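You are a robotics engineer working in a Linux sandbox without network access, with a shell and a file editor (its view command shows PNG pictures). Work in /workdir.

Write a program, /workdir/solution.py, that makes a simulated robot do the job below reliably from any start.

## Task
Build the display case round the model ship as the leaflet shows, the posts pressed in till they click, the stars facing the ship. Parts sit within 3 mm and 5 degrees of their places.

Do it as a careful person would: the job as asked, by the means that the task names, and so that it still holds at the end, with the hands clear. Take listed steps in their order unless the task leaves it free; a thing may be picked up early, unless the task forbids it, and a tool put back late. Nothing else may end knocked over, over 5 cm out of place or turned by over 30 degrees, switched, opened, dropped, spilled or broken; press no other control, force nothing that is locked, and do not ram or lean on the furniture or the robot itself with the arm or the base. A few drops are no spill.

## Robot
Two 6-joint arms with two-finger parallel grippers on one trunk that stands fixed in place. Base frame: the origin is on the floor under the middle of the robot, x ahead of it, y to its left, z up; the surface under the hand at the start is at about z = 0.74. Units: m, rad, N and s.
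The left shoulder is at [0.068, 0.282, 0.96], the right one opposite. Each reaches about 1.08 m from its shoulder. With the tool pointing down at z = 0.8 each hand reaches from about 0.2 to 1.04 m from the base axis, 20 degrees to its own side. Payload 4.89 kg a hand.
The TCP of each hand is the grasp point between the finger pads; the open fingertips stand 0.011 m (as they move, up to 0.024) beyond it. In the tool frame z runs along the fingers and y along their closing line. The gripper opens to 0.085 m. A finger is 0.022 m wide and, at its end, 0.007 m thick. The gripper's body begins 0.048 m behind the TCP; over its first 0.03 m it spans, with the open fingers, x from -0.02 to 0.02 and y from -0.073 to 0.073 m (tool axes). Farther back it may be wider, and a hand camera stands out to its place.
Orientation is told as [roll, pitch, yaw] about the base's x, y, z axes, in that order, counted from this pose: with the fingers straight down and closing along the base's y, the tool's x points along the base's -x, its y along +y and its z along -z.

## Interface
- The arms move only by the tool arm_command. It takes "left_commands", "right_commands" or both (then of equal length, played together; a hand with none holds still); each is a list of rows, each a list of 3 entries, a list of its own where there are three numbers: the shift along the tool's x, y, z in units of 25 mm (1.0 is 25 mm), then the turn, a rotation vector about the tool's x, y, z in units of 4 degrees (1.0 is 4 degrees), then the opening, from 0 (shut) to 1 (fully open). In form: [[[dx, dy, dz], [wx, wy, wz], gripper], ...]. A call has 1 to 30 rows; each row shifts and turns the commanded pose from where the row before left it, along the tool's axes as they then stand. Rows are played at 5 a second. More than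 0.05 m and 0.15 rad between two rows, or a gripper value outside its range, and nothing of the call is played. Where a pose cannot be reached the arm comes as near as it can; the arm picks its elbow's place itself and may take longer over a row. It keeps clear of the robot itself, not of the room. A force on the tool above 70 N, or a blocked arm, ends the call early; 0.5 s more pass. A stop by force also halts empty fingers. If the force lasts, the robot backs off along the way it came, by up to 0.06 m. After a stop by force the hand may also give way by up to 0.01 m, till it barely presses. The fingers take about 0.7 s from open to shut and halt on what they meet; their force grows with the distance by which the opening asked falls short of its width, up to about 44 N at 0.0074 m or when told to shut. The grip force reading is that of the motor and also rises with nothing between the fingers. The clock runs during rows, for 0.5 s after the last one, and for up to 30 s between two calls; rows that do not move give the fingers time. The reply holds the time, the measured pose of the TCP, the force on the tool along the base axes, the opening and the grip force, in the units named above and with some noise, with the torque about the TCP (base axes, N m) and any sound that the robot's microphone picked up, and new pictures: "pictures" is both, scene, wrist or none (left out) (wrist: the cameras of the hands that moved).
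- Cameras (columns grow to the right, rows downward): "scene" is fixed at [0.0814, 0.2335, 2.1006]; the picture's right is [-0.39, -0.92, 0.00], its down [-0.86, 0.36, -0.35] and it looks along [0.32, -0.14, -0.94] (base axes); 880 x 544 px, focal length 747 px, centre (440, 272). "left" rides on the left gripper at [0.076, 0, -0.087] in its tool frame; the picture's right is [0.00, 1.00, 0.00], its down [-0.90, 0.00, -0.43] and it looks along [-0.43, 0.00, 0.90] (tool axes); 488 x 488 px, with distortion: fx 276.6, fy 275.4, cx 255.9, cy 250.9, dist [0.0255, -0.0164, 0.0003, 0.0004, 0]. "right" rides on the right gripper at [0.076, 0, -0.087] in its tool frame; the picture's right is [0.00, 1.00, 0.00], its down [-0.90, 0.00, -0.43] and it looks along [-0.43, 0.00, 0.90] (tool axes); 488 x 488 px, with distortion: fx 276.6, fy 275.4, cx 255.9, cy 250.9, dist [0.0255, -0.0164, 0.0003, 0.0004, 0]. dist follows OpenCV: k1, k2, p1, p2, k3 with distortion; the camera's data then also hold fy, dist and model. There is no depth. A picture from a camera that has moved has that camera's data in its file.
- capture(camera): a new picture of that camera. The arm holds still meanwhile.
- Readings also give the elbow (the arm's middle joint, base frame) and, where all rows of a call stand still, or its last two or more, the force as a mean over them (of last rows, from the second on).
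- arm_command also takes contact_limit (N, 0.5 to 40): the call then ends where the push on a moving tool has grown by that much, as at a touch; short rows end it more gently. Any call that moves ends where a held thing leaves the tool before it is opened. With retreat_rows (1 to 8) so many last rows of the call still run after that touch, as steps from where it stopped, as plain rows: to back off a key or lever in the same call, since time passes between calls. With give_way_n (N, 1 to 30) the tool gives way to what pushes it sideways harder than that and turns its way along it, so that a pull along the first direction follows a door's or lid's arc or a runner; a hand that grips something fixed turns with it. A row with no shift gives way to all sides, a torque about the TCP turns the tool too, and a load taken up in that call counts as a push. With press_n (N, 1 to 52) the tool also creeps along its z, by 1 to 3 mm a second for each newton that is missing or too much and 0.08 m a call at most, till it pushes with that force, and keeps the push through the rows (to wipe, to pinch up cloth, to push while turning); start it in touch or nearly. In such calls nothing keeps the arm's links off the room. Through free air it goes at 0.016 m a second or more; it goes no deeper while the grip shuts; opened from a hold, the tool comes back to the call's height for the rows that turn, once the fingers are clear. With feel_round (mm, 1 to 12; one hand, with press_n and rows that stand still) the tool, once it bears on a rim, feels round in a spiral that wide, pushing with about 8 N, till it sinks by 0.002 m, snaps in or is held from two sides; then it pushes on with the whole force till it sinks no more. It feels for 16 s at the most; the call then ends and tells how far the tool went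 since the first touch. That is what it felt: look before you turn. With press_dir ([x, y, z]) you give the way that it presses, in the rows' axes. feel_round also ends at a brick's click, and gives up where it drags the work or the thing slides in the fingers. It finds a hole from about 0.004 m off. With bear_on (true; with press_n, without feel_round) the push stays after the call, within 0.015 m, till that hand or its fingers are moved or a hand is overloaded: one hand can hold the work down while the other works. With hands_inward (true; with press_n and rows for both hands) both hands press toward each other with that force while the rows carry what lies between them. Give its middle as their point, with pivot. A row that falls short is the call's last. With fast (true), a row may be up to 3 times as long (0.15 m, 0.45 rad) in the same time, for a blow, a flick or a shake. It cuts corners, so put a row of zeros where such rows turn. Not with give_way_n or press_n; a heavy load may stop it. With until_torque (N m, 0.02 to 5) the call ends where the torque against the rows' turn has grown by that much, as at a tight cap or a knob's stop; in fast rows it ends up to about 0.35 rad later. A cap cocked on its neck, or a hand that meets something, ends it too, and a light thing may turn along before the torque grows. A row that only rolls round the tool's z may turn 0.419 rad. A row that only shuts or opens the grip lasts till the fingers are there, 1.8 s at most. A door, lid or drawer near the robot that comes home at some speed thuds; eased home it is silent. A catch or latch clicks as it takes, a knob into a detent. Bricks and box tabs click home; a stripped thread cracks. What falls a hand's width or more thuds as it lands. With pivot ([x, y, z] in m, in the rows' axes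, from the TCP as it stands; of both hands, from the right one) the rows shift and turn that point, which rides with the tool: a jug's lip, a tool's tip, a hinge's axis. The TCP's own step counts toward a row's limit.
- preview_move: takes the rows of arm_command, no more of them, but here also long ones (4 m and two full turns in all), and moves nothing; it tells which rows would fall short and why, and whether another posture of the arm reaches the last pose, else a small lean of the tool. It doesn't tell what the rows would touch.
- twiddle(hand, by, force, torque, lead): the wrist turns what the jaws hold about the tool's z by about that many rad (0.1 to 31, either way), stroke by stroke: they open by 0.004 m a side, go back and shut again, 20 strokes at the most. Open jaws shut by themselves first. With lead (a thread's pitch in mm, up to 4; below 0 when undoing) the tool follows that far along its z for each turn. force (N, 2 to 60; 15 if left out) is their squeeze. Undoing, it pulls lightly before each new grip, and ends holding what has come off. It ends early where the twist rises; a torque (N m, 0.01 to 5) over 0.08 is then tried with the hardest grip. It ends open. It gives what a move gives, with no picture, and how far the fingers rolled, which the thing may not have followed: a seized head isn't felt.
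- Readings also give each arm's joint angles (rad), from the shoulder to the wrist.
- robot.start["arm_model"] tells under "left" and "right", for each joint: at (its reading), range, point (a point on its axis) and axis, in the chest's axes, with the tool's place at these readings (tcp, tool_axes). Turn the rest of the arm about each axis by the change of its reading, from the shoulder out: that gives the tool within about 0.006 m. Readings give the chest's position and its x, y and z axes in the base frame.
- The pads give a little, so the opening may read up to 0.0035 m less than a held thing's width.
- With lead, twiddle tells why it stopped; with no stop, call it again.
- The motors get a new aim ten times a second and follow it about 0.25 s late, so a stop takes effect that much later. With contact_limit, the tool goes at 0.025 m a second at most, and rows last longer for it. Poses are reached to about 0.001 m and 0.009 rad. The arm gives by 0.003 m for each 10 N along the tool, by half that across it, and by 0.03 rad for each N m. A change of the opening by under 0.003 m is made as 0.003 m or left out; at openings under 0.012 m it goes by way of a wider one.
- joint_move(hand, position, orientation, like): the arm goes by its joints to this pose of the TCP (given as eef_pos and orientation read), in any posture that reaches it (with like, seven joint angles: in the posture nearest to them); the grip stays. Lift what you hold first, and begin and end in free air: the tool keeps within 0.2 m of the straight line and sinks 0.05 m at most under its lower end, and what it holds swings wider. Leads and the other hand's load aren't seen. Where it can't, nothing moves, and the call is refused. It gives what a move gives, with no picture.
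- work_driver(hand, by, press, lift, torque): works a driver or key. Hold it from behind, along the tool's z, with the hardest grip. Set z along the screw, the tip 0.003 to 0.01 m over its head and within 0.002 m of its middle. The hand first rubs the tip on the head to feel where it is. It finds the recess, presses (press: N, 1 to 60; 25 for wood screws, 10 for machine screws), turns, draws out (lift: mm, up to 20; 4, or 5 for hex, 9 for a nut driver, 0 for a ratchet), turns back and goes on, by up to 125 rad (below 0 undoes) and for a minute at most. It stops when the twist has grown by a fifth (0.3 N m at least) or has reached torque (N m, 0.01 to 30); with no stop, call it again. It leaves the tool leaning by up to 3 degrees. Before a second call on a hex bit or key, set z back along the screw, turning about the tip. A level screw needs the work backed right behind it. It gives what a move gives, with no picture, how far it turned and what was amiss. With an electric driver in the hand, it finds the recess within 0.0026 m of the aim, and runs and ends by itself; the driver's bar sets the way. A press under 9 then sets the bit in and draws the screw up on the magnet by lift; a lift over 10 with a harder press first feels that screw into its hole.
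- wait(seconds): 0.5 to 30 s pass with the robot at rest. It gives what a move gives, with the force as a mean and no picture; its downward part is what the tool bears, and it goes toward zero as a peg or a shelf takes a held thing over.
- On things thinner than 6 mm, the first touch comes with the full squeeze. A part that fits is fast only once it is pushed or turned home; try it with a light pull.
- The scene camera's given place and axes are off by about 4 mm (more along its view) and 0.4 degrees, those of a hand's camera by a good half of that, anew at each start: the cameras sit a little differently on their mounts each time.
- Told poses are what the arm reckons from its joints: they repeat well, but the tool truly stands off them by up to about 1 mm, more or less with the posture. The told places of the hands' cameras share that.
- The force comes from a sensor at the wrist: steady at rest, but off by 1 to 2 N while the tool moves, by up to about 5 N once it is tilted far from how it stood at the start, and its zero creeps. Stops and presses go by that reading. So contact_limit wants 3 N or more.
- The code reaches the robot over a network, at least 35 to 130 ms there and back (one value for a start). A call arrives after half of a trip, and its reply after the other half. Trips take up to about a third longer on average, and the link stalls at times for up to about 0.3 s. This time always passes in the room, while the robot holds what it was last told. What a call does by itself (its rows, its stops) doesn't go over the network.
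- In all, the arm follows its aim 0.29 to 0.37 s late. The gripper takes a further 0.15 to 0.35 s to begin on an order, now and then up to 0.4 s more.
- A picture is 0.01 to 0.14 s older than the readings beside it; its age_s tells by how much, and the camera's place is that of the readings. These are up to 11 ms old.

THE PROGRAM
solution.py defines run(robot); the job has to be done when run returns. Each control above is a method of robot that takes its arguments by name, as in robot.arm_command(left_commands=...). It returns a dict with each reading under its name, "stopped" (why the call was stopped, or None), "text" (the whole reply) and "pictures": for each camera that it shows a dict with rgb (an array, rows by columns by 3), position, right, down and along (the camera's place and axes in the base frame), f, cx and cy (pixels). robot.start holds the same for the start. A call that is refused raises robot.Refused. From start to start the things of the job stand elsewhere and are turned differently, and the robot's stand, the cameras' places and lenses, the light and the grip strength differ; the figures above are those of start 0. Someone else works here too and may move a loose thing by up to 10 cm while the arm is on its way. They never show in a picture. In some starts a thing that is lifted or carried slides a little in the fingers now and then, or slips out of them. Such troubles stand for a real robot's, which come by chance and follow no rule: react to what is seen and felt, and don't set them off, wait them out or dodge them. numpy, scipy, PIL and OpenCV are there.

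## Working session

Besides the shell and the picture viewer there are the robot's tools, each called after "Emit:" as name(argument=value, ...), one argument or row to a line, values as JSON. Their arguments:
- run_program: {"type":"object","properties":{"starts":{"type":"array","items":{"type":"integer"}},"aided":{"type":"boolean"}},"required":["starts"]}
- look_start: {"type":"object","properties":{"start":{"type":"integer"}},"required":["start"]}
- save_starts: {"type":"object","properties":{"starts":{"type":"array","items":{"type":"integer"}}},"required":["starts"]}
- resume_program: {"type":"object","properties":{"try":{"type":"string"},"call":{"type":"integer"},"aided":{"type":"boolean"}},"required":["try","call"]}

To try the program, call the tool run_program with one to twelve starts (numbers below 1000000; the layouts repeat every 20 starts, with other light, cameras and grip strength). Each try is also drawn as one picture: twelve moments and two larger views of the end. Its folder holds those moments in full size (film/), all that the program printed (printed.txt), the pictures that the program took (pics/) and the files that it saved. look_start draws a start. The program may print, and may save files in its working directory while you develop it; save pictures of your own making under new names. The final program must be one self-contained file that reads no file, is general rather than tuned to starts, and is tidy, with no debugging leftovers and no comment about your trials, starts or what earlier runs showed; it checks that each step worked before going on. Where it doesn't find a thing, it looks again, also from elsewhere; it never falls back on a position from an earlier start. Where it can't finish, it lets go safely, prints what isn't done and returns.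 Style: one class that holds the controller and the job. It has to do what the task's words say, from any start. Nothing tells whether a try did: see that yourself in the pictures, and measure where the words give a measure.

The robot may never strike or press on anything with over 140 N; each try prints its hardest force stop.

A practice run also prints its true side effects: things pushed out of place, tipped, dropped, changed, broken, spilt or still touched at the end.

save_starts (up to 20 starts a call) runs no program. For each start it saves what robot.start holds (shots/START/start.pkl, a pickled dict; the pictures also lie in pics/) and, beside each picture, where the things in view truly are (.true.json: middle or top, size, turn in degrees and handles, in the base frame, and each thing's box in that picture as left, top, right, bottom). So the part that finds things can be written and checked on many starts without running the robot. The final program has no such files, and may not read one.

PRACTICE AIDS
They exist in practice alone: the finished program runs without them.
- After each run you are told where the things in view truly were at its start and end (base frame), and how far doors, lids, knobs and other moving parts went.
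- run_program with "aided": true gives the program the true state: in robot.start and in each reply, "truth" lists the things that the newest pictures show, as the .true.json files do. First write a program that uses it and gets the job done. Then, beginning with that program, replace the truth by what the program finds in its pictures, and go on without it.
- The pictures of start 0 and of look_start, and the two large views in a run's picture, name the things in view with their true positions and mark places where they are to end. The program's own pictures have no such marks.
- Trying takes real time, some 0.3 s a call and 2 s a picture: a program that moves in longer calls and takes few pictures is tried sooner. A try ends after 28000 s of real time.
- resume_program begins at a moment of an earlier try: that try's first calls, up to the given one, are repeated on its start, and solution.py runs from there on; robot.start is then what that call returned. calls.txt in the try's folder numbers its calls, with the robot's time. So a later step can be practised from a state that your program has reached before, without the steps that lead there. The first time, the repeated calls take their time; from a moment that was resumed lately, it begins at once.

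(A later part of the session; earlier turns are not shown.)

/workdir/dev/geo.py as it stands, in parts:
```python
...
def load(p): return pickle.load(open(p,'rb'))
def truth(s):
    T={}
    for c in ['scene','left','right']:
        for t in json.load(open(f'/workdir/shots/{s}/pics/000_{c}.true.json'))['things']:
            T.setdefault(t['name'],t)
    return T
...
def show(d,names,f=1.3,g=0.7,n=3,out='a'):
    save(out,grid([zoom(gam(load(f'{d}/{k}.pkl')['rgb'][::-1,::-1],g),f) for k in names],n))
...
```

```bash
cd /workdir && ls && ls dev runs && cat dev/geo.py && cat dev/e5.py
```

```text
dev
pics
runs
shots
solution.py
start0
dev:
base.py
e1.py
e2.py
e3.py
e4.py
e5.py
geo.py

runs:
002_start2
003_start0
004_start0
005_start0
006_start0
007_start0
008_start1
008_start14
008_start16
008_start2
008_start7
008_start9
import numpy as np, cv2, pickle, json
def proj(c,P):
    P=np.asarray(P,float); d=P-c['position']
    z=d@c['along']; x=d@c['right']/z; y=d@c['down']/z
    if 'dist' in c:
        k1,k2,p1,p2,k3=c['dist']; r2=x*x+y*y; k=1+k1*r2+k2*r2**2+k3*r2**3
        x,y=x*k+2*p1*x*y+p2*(r2+2*x*x), y*k+p1*(r2+2*y*y)+2*p2*x*y
    return np.stack([c['f']*x+c['cx'],c.get('fy',c['f'])*y+c['cy']],-1)
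def ray(c,uv):
    uv=np.asarray(uv,float).reshape(-1,1,2)
    K=np.array([[c['f'],0,c['cx']],[0,c.get('fy',c['f']),c['cy']],[0,0,1]])
    n=cv2.undistortPoints(uv,K,np.array(c.get('dist',np.zeros(5)),float)).reshape(-1,2)
    return n[:,:1]*c['right']+n[:,1:]*c['down']+c['along']
def onplane(c,uv,z,n=(0,0,1)):
    d=ray(c,uv); n=np.array(n,float)
    return c['position']+d*((z-c['position']@n)/(d@n))[:,None]
def rect(c,o,u,v,w,h,res,interp=cv2.INTER_CUBIC):
    a,b=np.meshgrid((np.arange(int(w/res))+.5)*res-w/2,(np.arange(int(h/res))+.5)*res-h/2)
    P=np.array(o)+a[...,None]*np.array(u)+b[...,None]*np.array(v)
    m=proj(c,P).astype(np.float32)
    return cv2.remap(c['rgb'],m[...,0],m[...,1],interp)
def gam(im,g): return ((im/255.)**g*255).astype(np.uint8)
def save(n,im): cv2.imwrite('/workdir/pics/'+n+'.png',np.ascontiguousarray(im[...,::-1]) if im.ndim==3 else im)
def load(p): return pickle.load(open(p,'rb'))
def truth(s):
    T={}
    for c in ['scene','left','right']:
        for t in json.load(open(f'/workdir/shots/{s}/pics/000_{c}.true.json'))['things']:
            T.setdefault(t['name'],t)
    return T
def grid(ims,n):
    ims=list(ims)
    while len(ims)%n: ims.append(np.zeros_like(ims[0]))
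    return np.vstack([np.hstack(ims[i:i+n]) for i in range(0,len(ims),n)])
def zoom(im,f): return cv2.resize(im,None,fx=f,fy=f,interpolation=cv2.INTER_CUBIC)
def show(d,names,f=1.3,g=0.7,n=3,out='a'):
    save(out,grid([zoom(gam(load(f'{d}/{k}.pkl')['rgb'][::-1,::-1],g),f) for k in names],n))
def ruled(c,o,u,v,w,h,res,g=0.7,step=0.01):
    im=np.ascontiguousarray(gam(rect(c,o,u,v,w,h,res),g)); H,W=im.shape[:2]; ov=im.copy()
    for k in range(-60,61):
        x=int(round((k*step+w/2)/res-.5)); y=int(round((k*step+h/2)/res-.5))
        if 0<=x<W:
            cv2.line(ov,(x,0),(x,H),(255,0,255),1); cv2.putText(im,f'{k*step*1000:.0f}',(x+2,12),0,0.4,(255,255,0),1)
        if 0<=y<H:
            cv2.line(ov,(0,y),(W,y),(255,0,255),1); cv2.putText(im,f'{k*step*1000:.0f}',(2,y-2),0,0.4,(255,255,0),1)
    return cv2.addWeighted(im,0.75,ov,0.25,0)
import numpy as np, cv2, pickle
from scipy.spatial.transform import Rotation as Rot
R0=np.diag([-1.,1.,-1.]); Z=[0.,0.,0.]
def ori(roll=0,pitch=0,yaw=0): return Rot.from_euler('xyz',np.radians([roll,pitch,yaw])).as_matrix()@R0
def rvec(R): return Rot.from_matrix(R).as_rotvec()
class Lost(Exception): pass
class C:
    def __init__(s,r):
        s.r=r; s.last=r.start; s.aim={h:s.pose(h) for h in('left','right')}; s.g={'left':1,'right':1}; s.things={}; s.held=None; s.rel=None; s.k=0; s.note(r.start)
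    def pose(s,h): return np.array(s.last[h+'_eef_pos']),Rot.from_euler('xyz',s.last[h+'_orientation']).as_matrix()@R0
    def note(s,r):
        for t in r.get('truth',[]):
            n=t['name']; L=s.things.setdefault(n,[]); mx={'corner post':4,'short clear panel':2}.get(n,1)
            if len(L)<mx and all(np.linalg.norm(np.subtract(o['centre'],t['centre']))>0.02 for o in L): L.append(dict(t))
        for n,L in s.things.items():
            new=[t for t in r.get('truth',[]) if t['name']==n]; free=list(range(len(L)))
            pairs=sorted((np.linalg.norm(np.subtract(o['centre'],t['centre'])),i,j) for i,o in enumerate(L) for j,t in enumerate(new)); used=set()
            for d,i,j in pairs:
                if i not in free or j in used: continue
                free.remove(i); used.add(j); o=L[i]; t=new[j]
                if s.held and o is s.held[1]:
                    if 't' in r:
                        h=s.held[0]; p,R=s.pose(h); rel=np.r_[R.T@(np.array(t['centre'])-p)*1000,(t['yaw']-np.degrees(s.last[h+'_orientation'][2])+180)%360-180,t['tilt']]
                        if s.rel is None: s.rel=rel; print('  hold',n,np.round(rel,1))
                        elif np.abs(rel-s.rel).max()>1.6: print('  **SLIDE',s.k,r['t'],n,np.round(rel-s.rel,1),'z',p[2],r[h+'_grip_width']); s.rel=rel
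                elif d>0.0015 or abs(o['yaw']-t['yaw'])>0.5: print('  *moved',s.k,s.last['t'],n,o['centre'],o['yaw'],'->',t['centre'],t['yaw'],t['tilt'])
                o.update(t)
    def cmd(s,h,rows,**kw):
        s.last=s.r.arm_command(**{h+'_commands':rows},**kw); s.k+=1; s.note(s.last)
        if s.last.get('heard'): print('  heard',s.k,s.last['t'],s.last['heard'])
        if s.last['stopped'] and 'as was asked' not in s.last['stopped']:
            print('  **STOP',s.k,s.last['t'],s.last['stopped'],s.pose(h)[0],s.last[h+'_grip_width'])
            s.aim[h]=s.pose(h)
            raise Lost()
    def go(s,h,p,R=None,step=0.04,g=None,hold=0,**kw):
        p=np.array(p,float); p0,Ra=s.aim[h]; R=Ra if R is None else R
        if g is not None: s.g[h]=g
        rv=rvec(Ra.T@R); n=int(max(1,np.ceil(np.linalg.norm(p-p0)/step),np.ceil(np.linalg.norm(rv)/0.13))); rows=[];Rc=Ra
        for i in range(n):
            rows.append([(Rc.T@(p-p0)/n/0.025).tolist(),(np.degrees(rv/n)/4).tolist(),float(s.g[h])]); Rc=Rc@Rot.from_rotvec(rv/n).as_matrix()
        rows+=[[Z,Z,float(s.g[h])]]*hold
        for i in range(0,len(rows),30):
            s.cmd(h,rows[i:i+30],**kw)
            if s.last['stopped']: break
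        s.aim[h]=(p,R)
        if s.last['stopped'] or np.linalg.norm(s.pose(h)[0]-p)>0.002:
            if not s.last['stopped']: print('  off',np.round((s.pose(h)[0]-p)*1000,1),s.last[h+'_wrist_force'])
            s.aim[h]=s.pose(h)
    def rel_(s,h,d,**kw): s.go(h,s.aim[h][0]+d,**kw)
    def grip(s,h,g): s.g[h]=g; s.cmd(h,[[Z,Z,float(g)]])
    def servo(s,h,p,R,pt=np.zeros(3)):
        for i in range(3):
            pm,Rm=s.pose(h); dp=np.array(p)-(pm+Rm@pt)
            if np.linalg.norm(dp[:2])<0.0005: break
            s.rel_(h,0.7*dp)
    def press(s,h,f,n=5):
        s.cmd(h,[[Z,Z,0.]]*n,press_n=f); F=s.last[h+'_wrist_force']; p,R=s.pose(h); s.aim[h]=(p-[0,0,F[2]*0.00053],R)
        print('  press',f,p,F,s.last[h+'_wrist_torque'])
    def snap(s,cam,name):
        r=s.r.capture(camera=cam); s.k+=1; s.note(r); d=dict(r['pictures'][cam]); d['truth']=[dict(t) for L in s.things.values() for t in L]; d['last']={k:v for k,v in s.last.items() if k!='pictures'}
        pickle.dump(d,open(name+'.pkl','wb'))
    def take(s,h,o): s.grip(h,0); s.held=(h,o); s.rel=None; s.note(s.last); print('  grip',s.last[h+'_grip_width'],s.last[h+'_gripper_force'])
    def let(s,h,g):
        o=s.held[1]; s.grip(h,g); s.held=None; print('  PLACED',o['name'],o['centre'],o['yaw'],o['tilt'],'tcp',s.pose(h)[0])
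def run(robot):
    c=C(robot); R=ori(); up=np.array([0,0,1.])
    park={'left':[0.42,0.33,1.03],'right':[0.42,-0.36,1.03]}
    c.go('left',park['left']); c.go('right',park['right']); c.snap('scene','scene0')
    def plinth():
        t=c.things['black plinth'][0]; P=np.array(t['centre']); P[2]=0.7725; a=t['yaw']+90
        return P,a,Rot.from_euler('z',a,degrees=True).as_matrix()
    P0=plinth()[0]
    def guarded(f,h):
        try: f()
        except Lost:
            o=c.held and c.held[1]; c.held=None
            c.last=robot.wait(seconds=1); c.k+=1; c.note(c.last); c.snap(h,f'lost{c.k}'); c.snap('scene',f'lostscene{c.k}'); print('  LOST',o)
            p=c.pose(h)[0]; c.go(h,[p[0],p[1],max(p[2],0.97)],g=0.4)
    for h in ('right','left'):
        for i,(d,ro,pi,ya) in enumerate([([0,0,0.16],0,0,0),([0,0,0.11],0,0,70),([0,0,0.11],0,0,-70),([0,0,0.075],0,0,0)]):
            c.go(h,P0+d,ori(ro,pi,ya),hold=2); c.snap(h,f'cal_{h}{i}')
        if h=='right': c.go(h,P0+0.2*up); c.go(h,park[h],R)
    h='left'; c.go(h,P0+0.17*up)
    def ship():
        o=c.things['model ship'][0]
        for it in range(3):
            t=dict(o); a=np.radians(t['yaw']); d=np.array([np.cos(a),np.sin(a),0]); g=np.array(t['centre'])-0.009*d; g[2]+=0.0235
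            y=(t['yaw']+360)%360-180; fin=90
            if abs(y)>135: y=t['yaw']; fin=-90
            Rs=ori(0,0,y); c.go(h,[g[0],g[1],0.93],ori(0,0,y/2),g=0.45); c.go(h,g+0.11*up,Rs,hold=2); c.snap(h,f'ship_hi{it}')
            if np.linalg.norm(np.subtract(t['centre'],o['centre']))>0.002: continue
            c.go(h,g+0.035*up,Rs,hold=2); c.snap(h,f'ship_lo{it}')
            if np.linalg.norm(np.subtract(t['centre'],o['centre']))<0.002: break
        c.go(h,g+0.008*up); c.go(h,g,step=0.005,contact_limit=5); c.take(h,o); c.snap(h,'ship_held0')
        c.rel_(h,0.03*up); c.go(h,[g[0],g[1],0.90]); P,a,Rp=plinth(); Rs=ori(0,0,fin+a); p=P+(0.018+0.0385)*up
        c.go(h,[(g[0]+p[0])/2,(g[1]+p[1])/2,0.90],ori(0,0,(y+fin)/2)); c.go(h,[p[0],p[1],0.90],Rs); c.go(h,p+0.035*up,hold=2); c.snap(h,'ship_over')
        pm,Rm=c.pose(h); a=np.radians(o['yaw']); pt=Rm.T@(np.array(o['centre'])-0.009*np.array([np.cos(a),np.sin(a),0])-0.015*up-pm)
        c.go(h,P+0.03*up-Rs@pt); c.servo(h,P+0.03*up,Rs,pt)
        c.rel_(h,-0.02*up,step=0.003,contact_limit=5); c.press(h,8,8); c.rel_(h,0.003*up); c.let(h,0.45); c.go(h,p+0.1*up); c.snap(h,'ship_done')
    guarded(ship,h)
    posts=sorted(c.things['corner post'],key=lambda t:-t['centre'][1])
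    for k,(sx,sy) in enumerate([(1,1),(-1,1),(1,-1),(-1,-1)]):
        hn='left' if k==0 else 'right'
        if hn!=h: c.go(h,park[h],R); h=hn
        def post():
            o=posts[k]; g=np.array(o['centre']); g[2]=0.845
            c.go(h,[g[0],g[1],0.93],R,g=0.45); c.go(h,g+0.045*up,hold=2); c.snap(h,f'post_pre{k}'); g=np.array(o['centre']); g[2]=0.845
            c.go(h,g); c.servo(h,g,R); c.take(h,o); c.snap(h,f'post_held{k}')
            c.rel_(h,0.02*up,step=0.01); c.go(h,g+0.13*up)
            P,a,Rp=plinth(); s=P+Rp@[sx*0.056,sy*0.086,0]; Rs=ori(0,0,a)
            c.go(h,[s[0],s[1],0.975],Rs); c.go(h,s+0.123*up,hold=2); c.snap(h,f'post_over{k}')
            P,a,Rp=plinth(); s=P+Rp@[sx*0.056,sy*0.086,0]; pt=np.array([0,0,0.093])
            if o['tilt']>1: print('  tilted, skipping'); c.go(h,[0.42,-0.1*k,0.95]); c.go(h,[0.42,-0.1*k,0.84],step=0.01,contact_limit=4); c.let(h,0.6); c.rel_(h,0.13*up); return
            c.go(h,s+0.096*up); c.servo(h,s+0.003*up,Rs,pt)
            c.rel_(h,-0.016*up,step=0.003,contact_limit=6)
            for f in (8,14,20,28,36,45):
                c.press(h,f,8 if f==8 else 4)
                if c.last.get('heard') or (f==8 and c.pose(h)[0][2]>0.86): break
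            c.rel_(h,(c.pose(h)[0][2]-c.aim[h][0][2]-0.001)*up); c.let(h,0.45); c.go(h,s+0.17*up)
        guarded(post,h)
    c.snap(h,'posts_done'); c.go(h,park[h],R); h='left'
    shorts=sorted(c.things['short clear panel'],key=lambda t:-t['centre'][0])
    for k,(o,tx,ty,yaw) in enumerate([(c.things['starry panel'][0],0.056,0,-90),(shorts[0],0,-0.086,0),(shorts[1],0,0.086,0),(c.things['long clear panel'][0],-0.056,0,-90)]):
        def panel():
            g=np.array(o['centre']); g[2]=0.835; Rg=ori(0,0,-90)
            c.go(h,g+0.12*up,Rg,g=0.27); c.go(h,g+0.045*up,hold=2); c.snap(h,f'panel_pre{k}'); g=np.array(o['centre']); g[2]=0.835
            c.go(h,g); c.servo(h,g,Rg); c.take(h,o); c.snap(h,f'panel_held{k}')
            c.rel_(h,0.02*up,step=0.01); c.go(h,g+0.133*up)
            P,a,Rp=plinth(); Rg=ori(0,0,yaw+a); s=P+Rp@[tx,ty,0.091]; pt=np.array([0,0,0.086])
            c.go(h,[s[0],s[1],0.968],Rg,hold=2); c.snap(h,f'panel_over{k}')
            P,a,Rp=plinth(); s=P+Rp@[tx,ty,0.091]
            c.go(h,s+0.09*up,ori(0,0,yaw+a)); c.servo(h,s+0.004*up,Rg,pt)
            c.rel_(h,-0.1*up,step=0.004,contact_limit=5); print('  depth',c.pose(h)[0][2]-0.086-P[2],c.last[h+'_wrist_force'])
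            if c.pose(h)[0][2]-0.086-P[2]>0.002:
                c.press(h,6,25); c.rel_(h,0.003*up)
            c.let(h,0.27); c.go(h,s+0.09*up)
        guarded(panel,h)
    c.snap(h,'panels_done'); c.go(h,park[h],R); h='right'
    def cover():
        o=c.things['clear cover'][0]; g=np.array(o['centre']); g[2]=0.789; Rg=ori(0,0,o['yaw']+90)
        c.go(h,g+0.15*up,Rg,g=0.55); c.go(h,g+0.05*up,hold=2); c.snap(h,'cover_pre'); g=np.array(o['centre']); g[2]=0.789; Rg=ori(0,0,o['yaw']+90)
        c.go(h,g,Rg); c.servo(h,g,Rg); c.take(h,o); c.snap(h,'cover_held'); c.go(h,g+0.135*up)
        P,a,Rp=plinth(); s=P+0.121*up; Rg=ori(0,0,a)
        c.go(h,s+0.03*up,Rg,hold=2); c.snap(h,'cover_over'); c.go(h,s+0.013*up); c.servo(h,s+0.013*up,Rg)
        c.rel_(h,-0.02*up,step=0.003,contact_limit=5); print('  depth',c.pose(h)[0][2]-s[2]); c.press(h,5,8); c.rel_(h,0.002*up); c.let(h,0.55); c.go(h,s+0.07*up,hold=2); c.snap(h,'cover_done')
    guarded(cover,h); c.go(h,park[h],R); c.snap('scene','scene1')
```

View /workdir/start0/pics/000_scene.png

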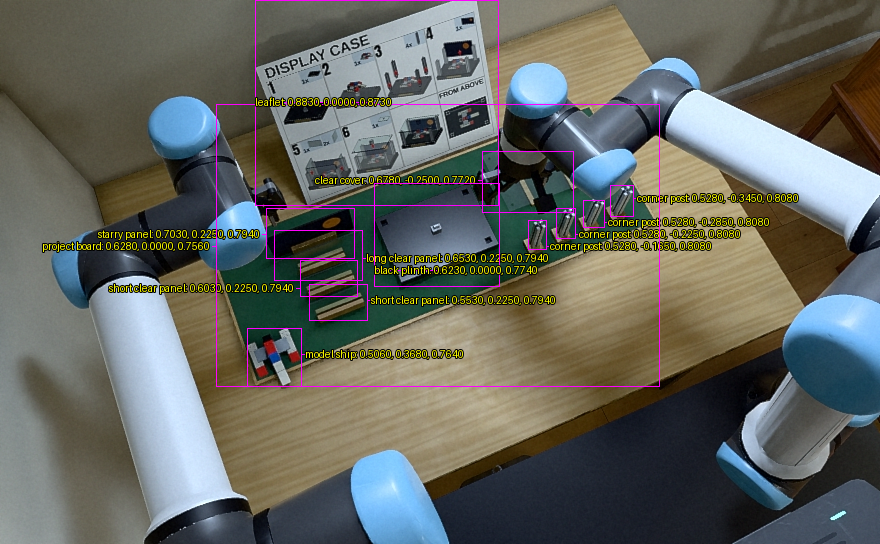

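```bash
cd /workdir/dev && python -c "
from geo import *
show('../runs/008_start1',['cal_right0','cal_right1','cal_right2','cal_right3','cal_left0','cal_left3'],f=1.2,n=3,out='a')
show('../runs/008_start2',['post_pre1','post_held1','post_over1','ship_hi0','ship_lo0','ship_over'],f=1.2,n=3,out='b')
show('../runs/008_start9',['panel_pre1','panel_held1','panel_over1','cover_pre','cover_held','cover_over'],f=1.2,n=3,out='c')
"
```

```text
(no output)
```

View /workdir/pics/a.png

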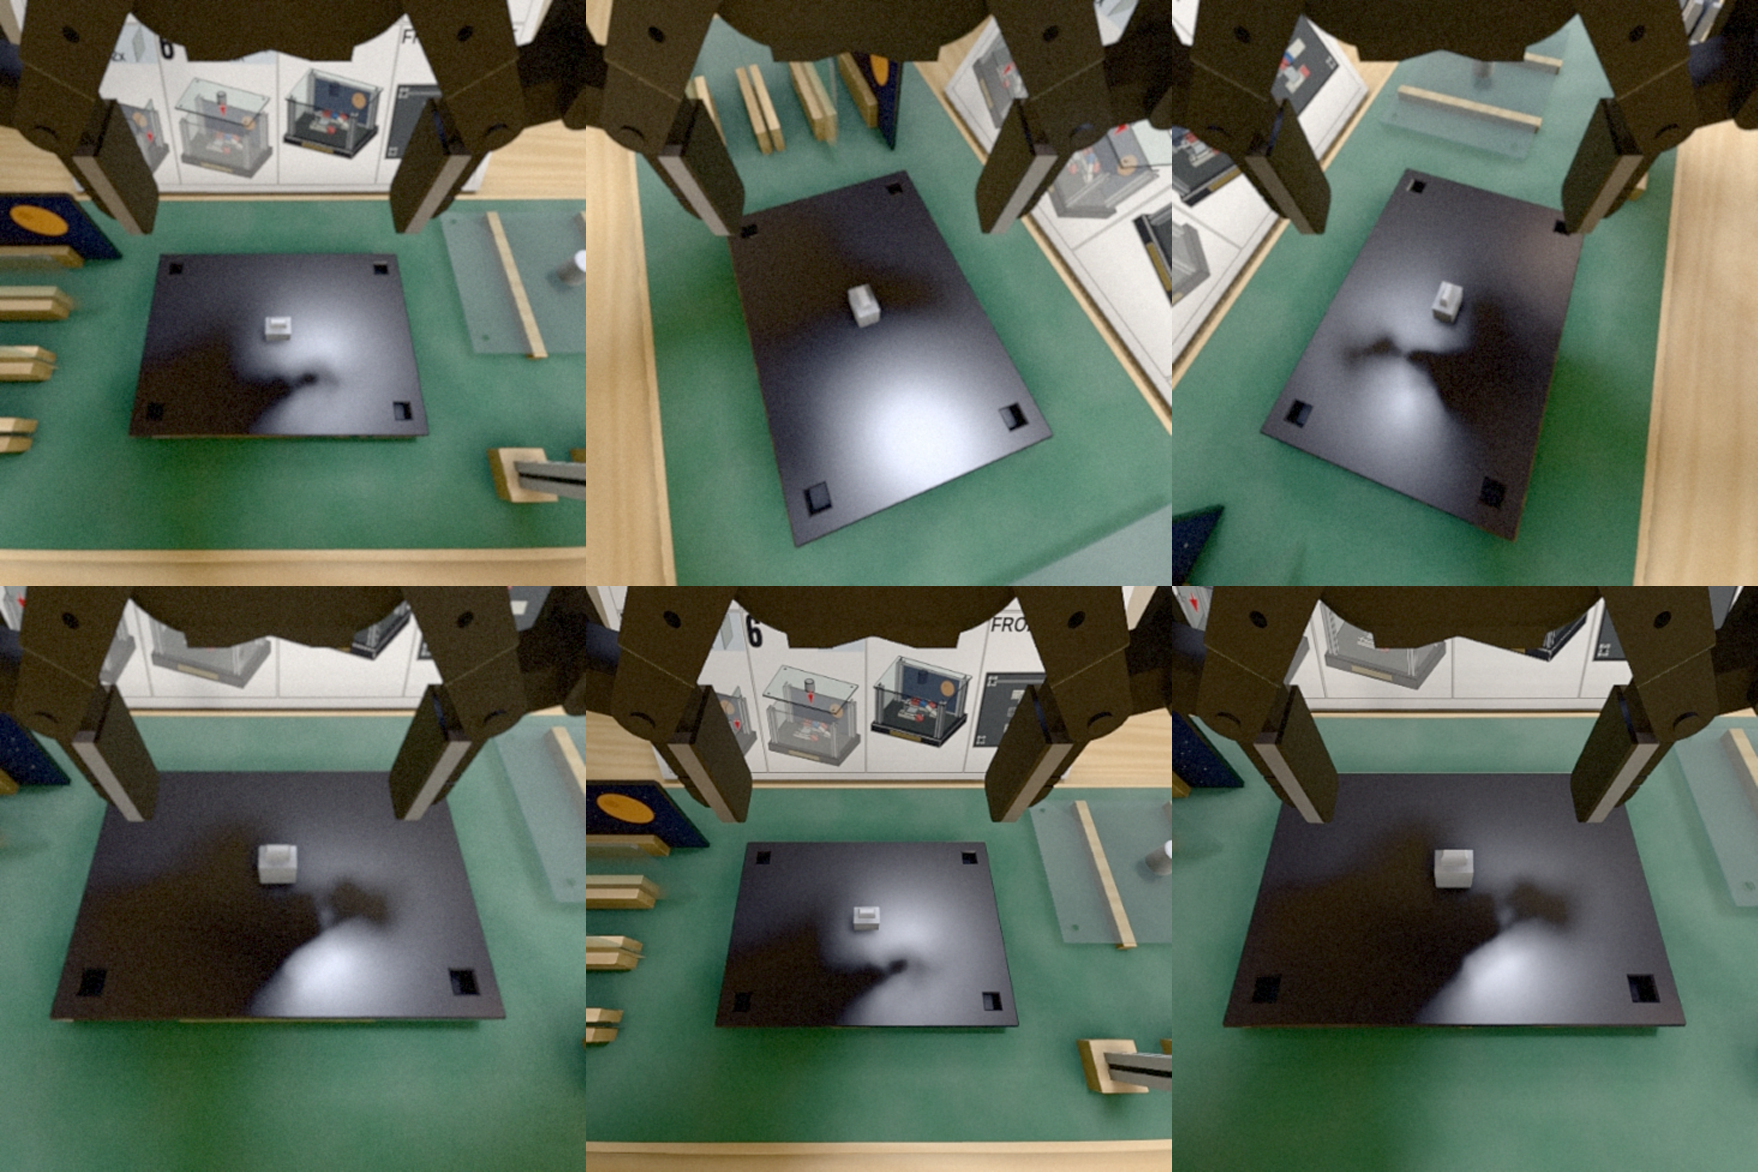

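View /workdir/pics/b.png

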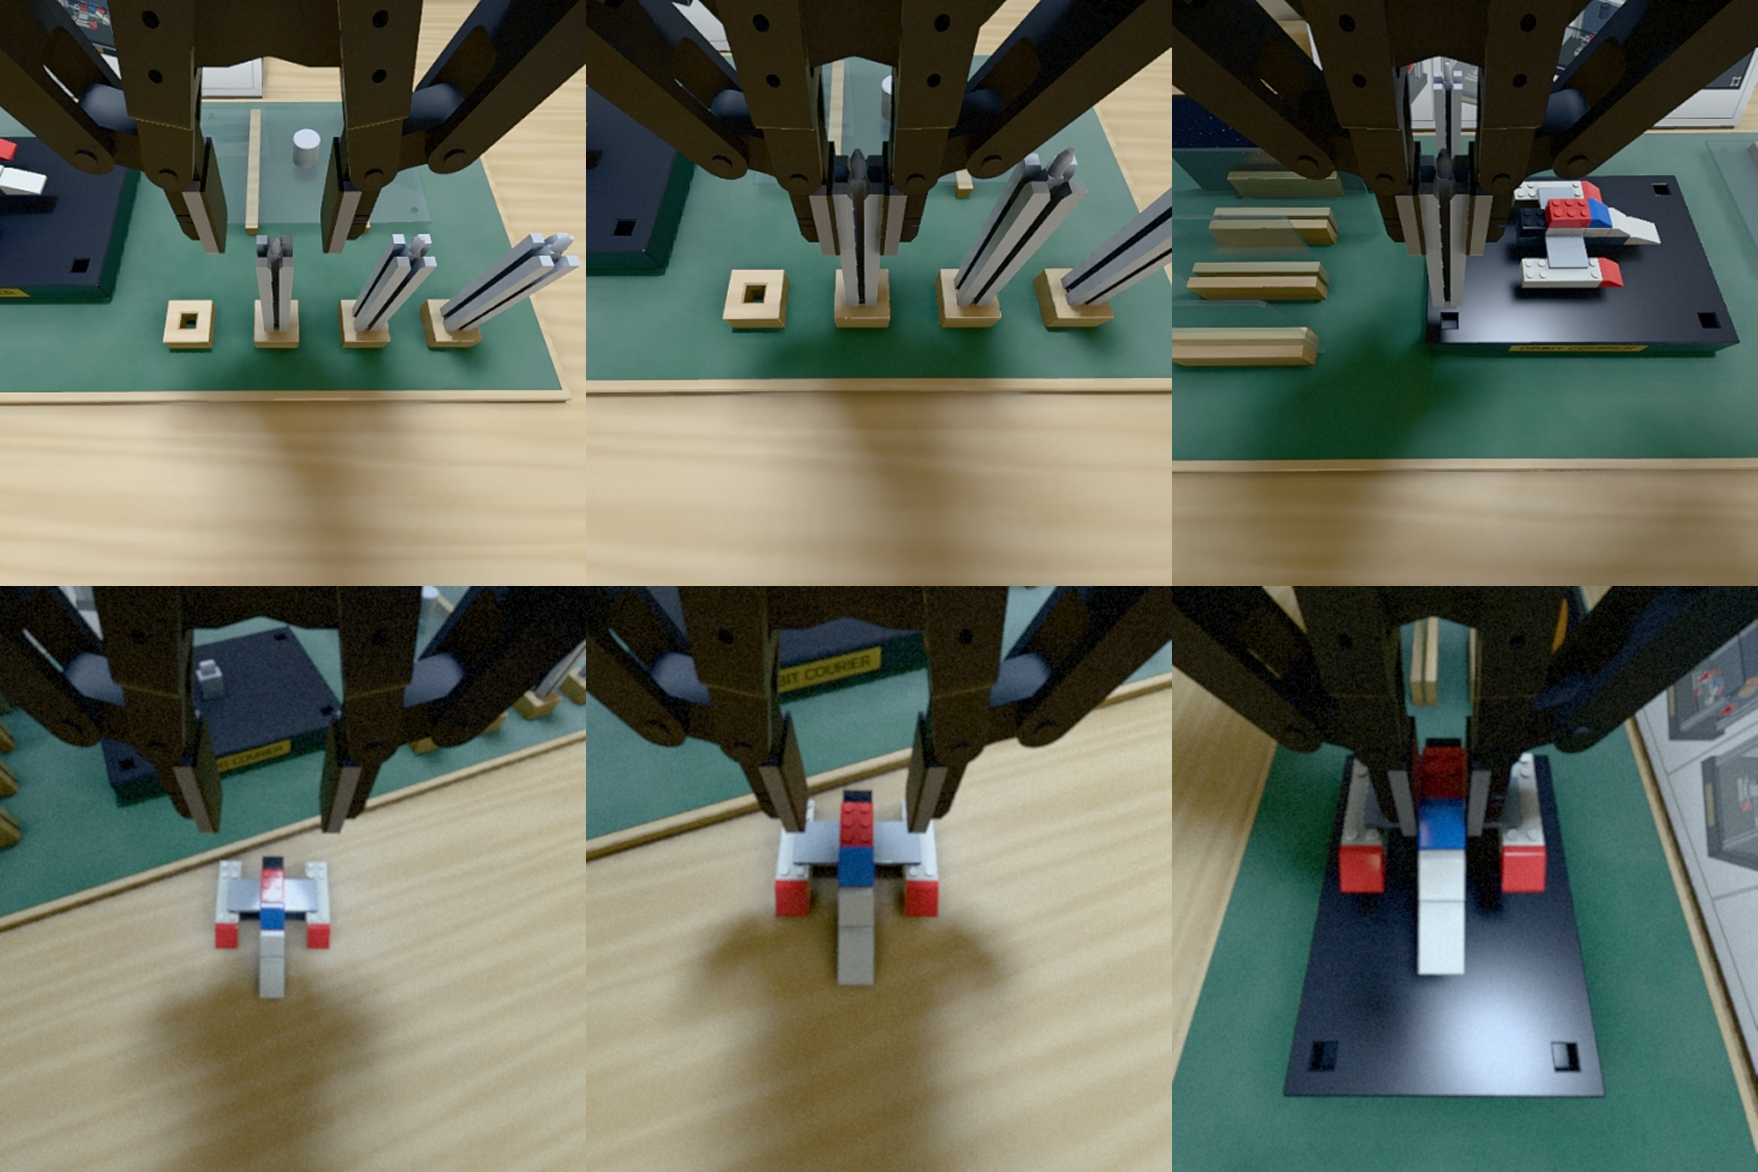

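View /workdir/pics/c.png

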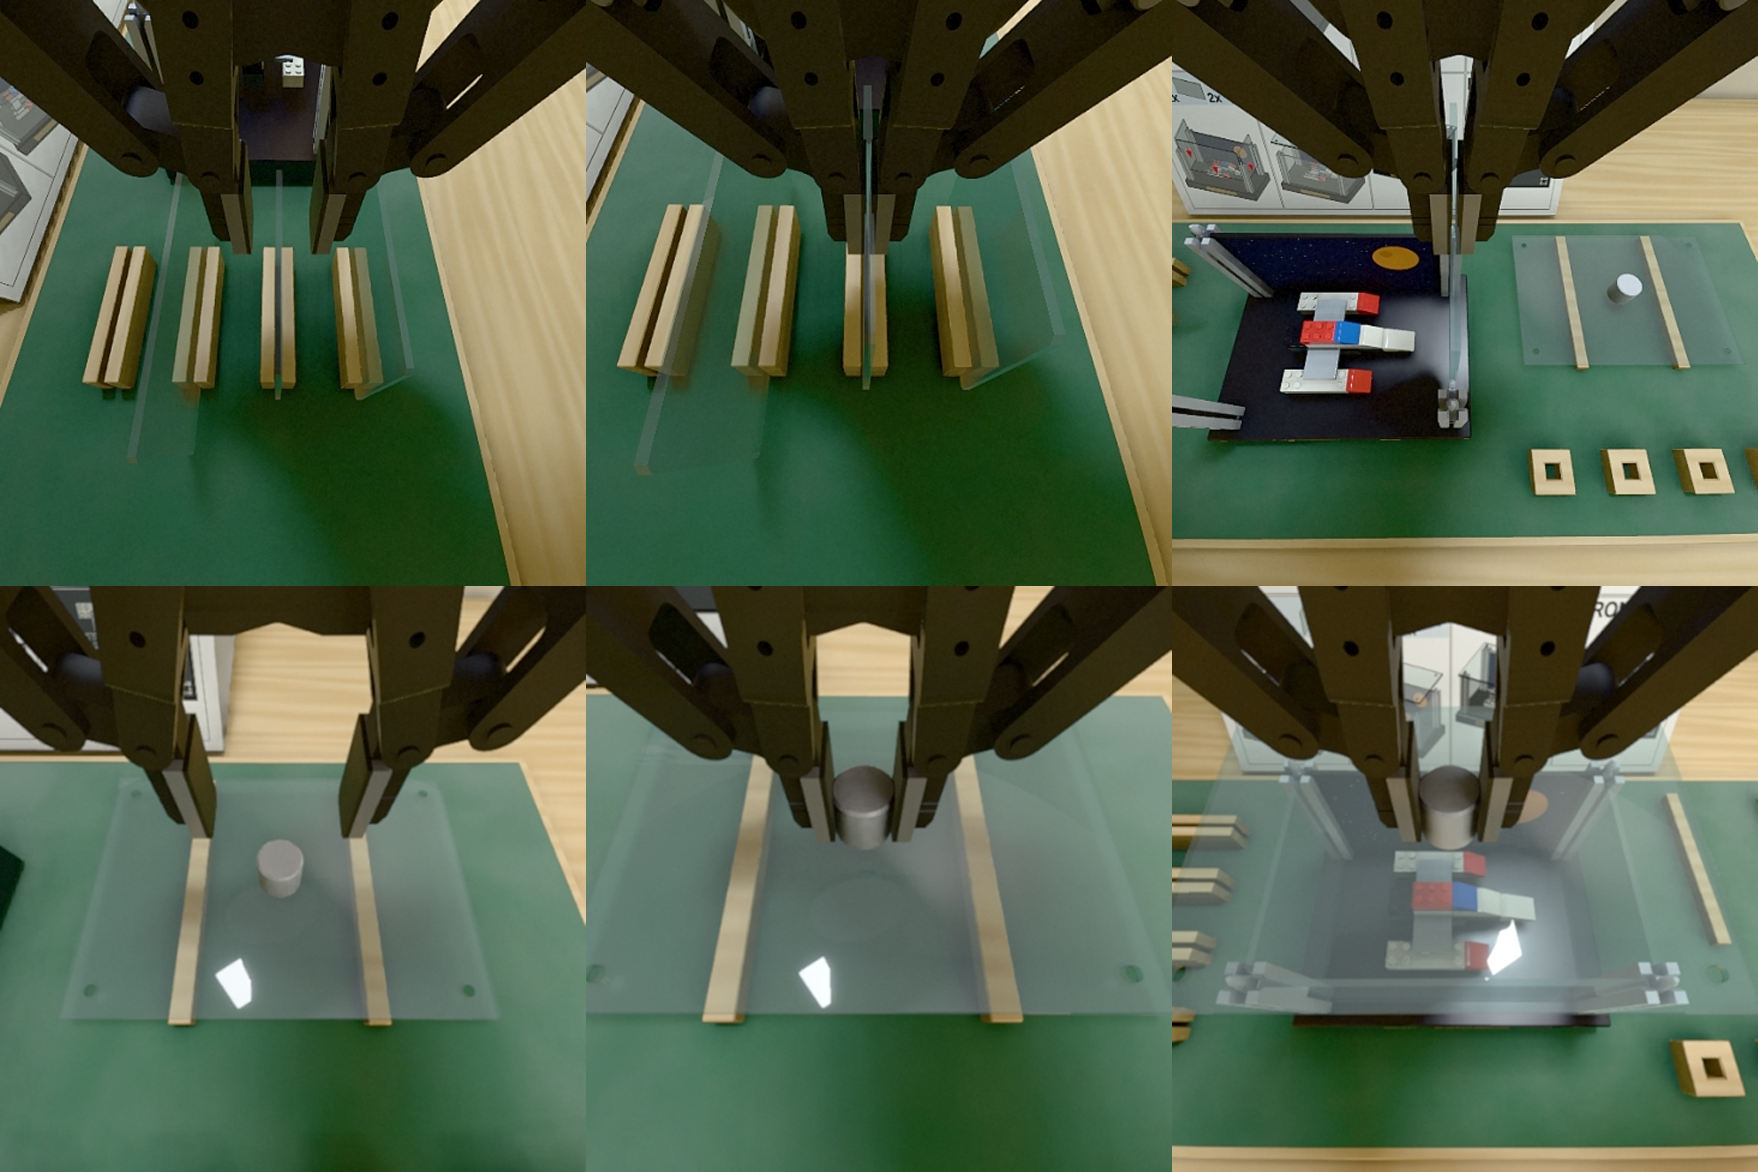

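```bash
cd /workdir/dev && python -c "
from geo import *
for s in range(20):
    T=truth(s); b=T.get('project board'); sh=T.get('model ship')
    print(s, b and b['centre'], sh and (sh['centre'],sh.get('yaw'),sh.get('tilt'),sh.get('turn')), sh and round(sh['centre'][0]-b['centre'][0],3))
T=truth(0)
for k,v in T.items(): print(k,v)
d=load('../shots/0/start.pkl'); print(d['arm_model']['left']); print({k:v for k,v in d['pictures']['left'].items() if k!='rgb'})
"
```

```text
0 [0.628, 0.0, 0.756] ([0.506, 0.368, 0.764], -177.0, 0, None) -0.122
1 [0.778, 0.0, 0.756] ([0.663, 0.347, 0.764], 82.0, 0, None) -0.115
2 [0.728, 0.0, 0.756] ([0.513, 0.022, 0.755], 159.0, 0, None) -0.215
3 [0.628, 0.0, 0.756] ([0.631, 0.439, 0.761], 156.0, 9, None) 0.003
4 [0.728, 0.0, 0.756] ([0.824, 0.42, 0.764], 102.0, 0, None) 0.096
5 [0.728, 0.0, 0.756] ([0.896, 0.464, 0.755], 56.0, 0, None) 0.168
6 [0.778, 0.0, 0.756] ([0.628, 0.311, 0.764], 152.0, 0, None) -0.15
7 [0.778, 0.0, 0.756] ([0.622, 0.092, 0.764], -134.0, 0, None) -0.156
8 [0.678, 0.0, 0.756] ([0.683, 0.43, 0.764], 69.0, 0, None) 0.005
9 [0.778, 0.0, 0.756] ([0.698, 0.379, 0.764], -13.0, 0, None) -0.08
10 [0.778, 0.0, 0.756] ([0.71, 0.365, 0.764], 161.0, 0, None) -0.068
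11 [0.778, 0.0, 0.756] ([0.767, 0.493, 0.755], -67.0, 0, None) -0.011
12 [0.778, 0.0, 0.756] ([0.97, 0.466, 0.755], -4.0, 0, None) 0.192
13 [0.778, 0.0, 0.756] ([0.681, 0.351, 0.764], -119.0, 0, None) -0.097
14 [0.628, 0.0, 0.756] ([0.444, 0.24, 0.761], 119.0, 8, None) -0.184
15 [0.678, 0.0, 0.756] ([0.666, 0.428, 0.763], -77.0, 8, None) -0.012
16 [0.678, 0.0, 0.756] ([0.745, 0.395, 0.764], -171.0, 0, None) 0.067
17 [0.628, 0.0, 0.756] ([0.595, 0.454, 0.76], -175.0, 7, None) -0.033Traceback (most recent call last):
  File "<string>", line 5, in <module>
    print(s, b and b['centre'], sh and (sh['centre'],sh.get('yaw'),sh.get('tilt'),sh.get('turn')), sh and round(sh['centre'][0]-b['centre'][0],3))
                                                                                                                                ~^^^^^^^^^^
TypeError: 'NoneType' object is not subscriptable
```

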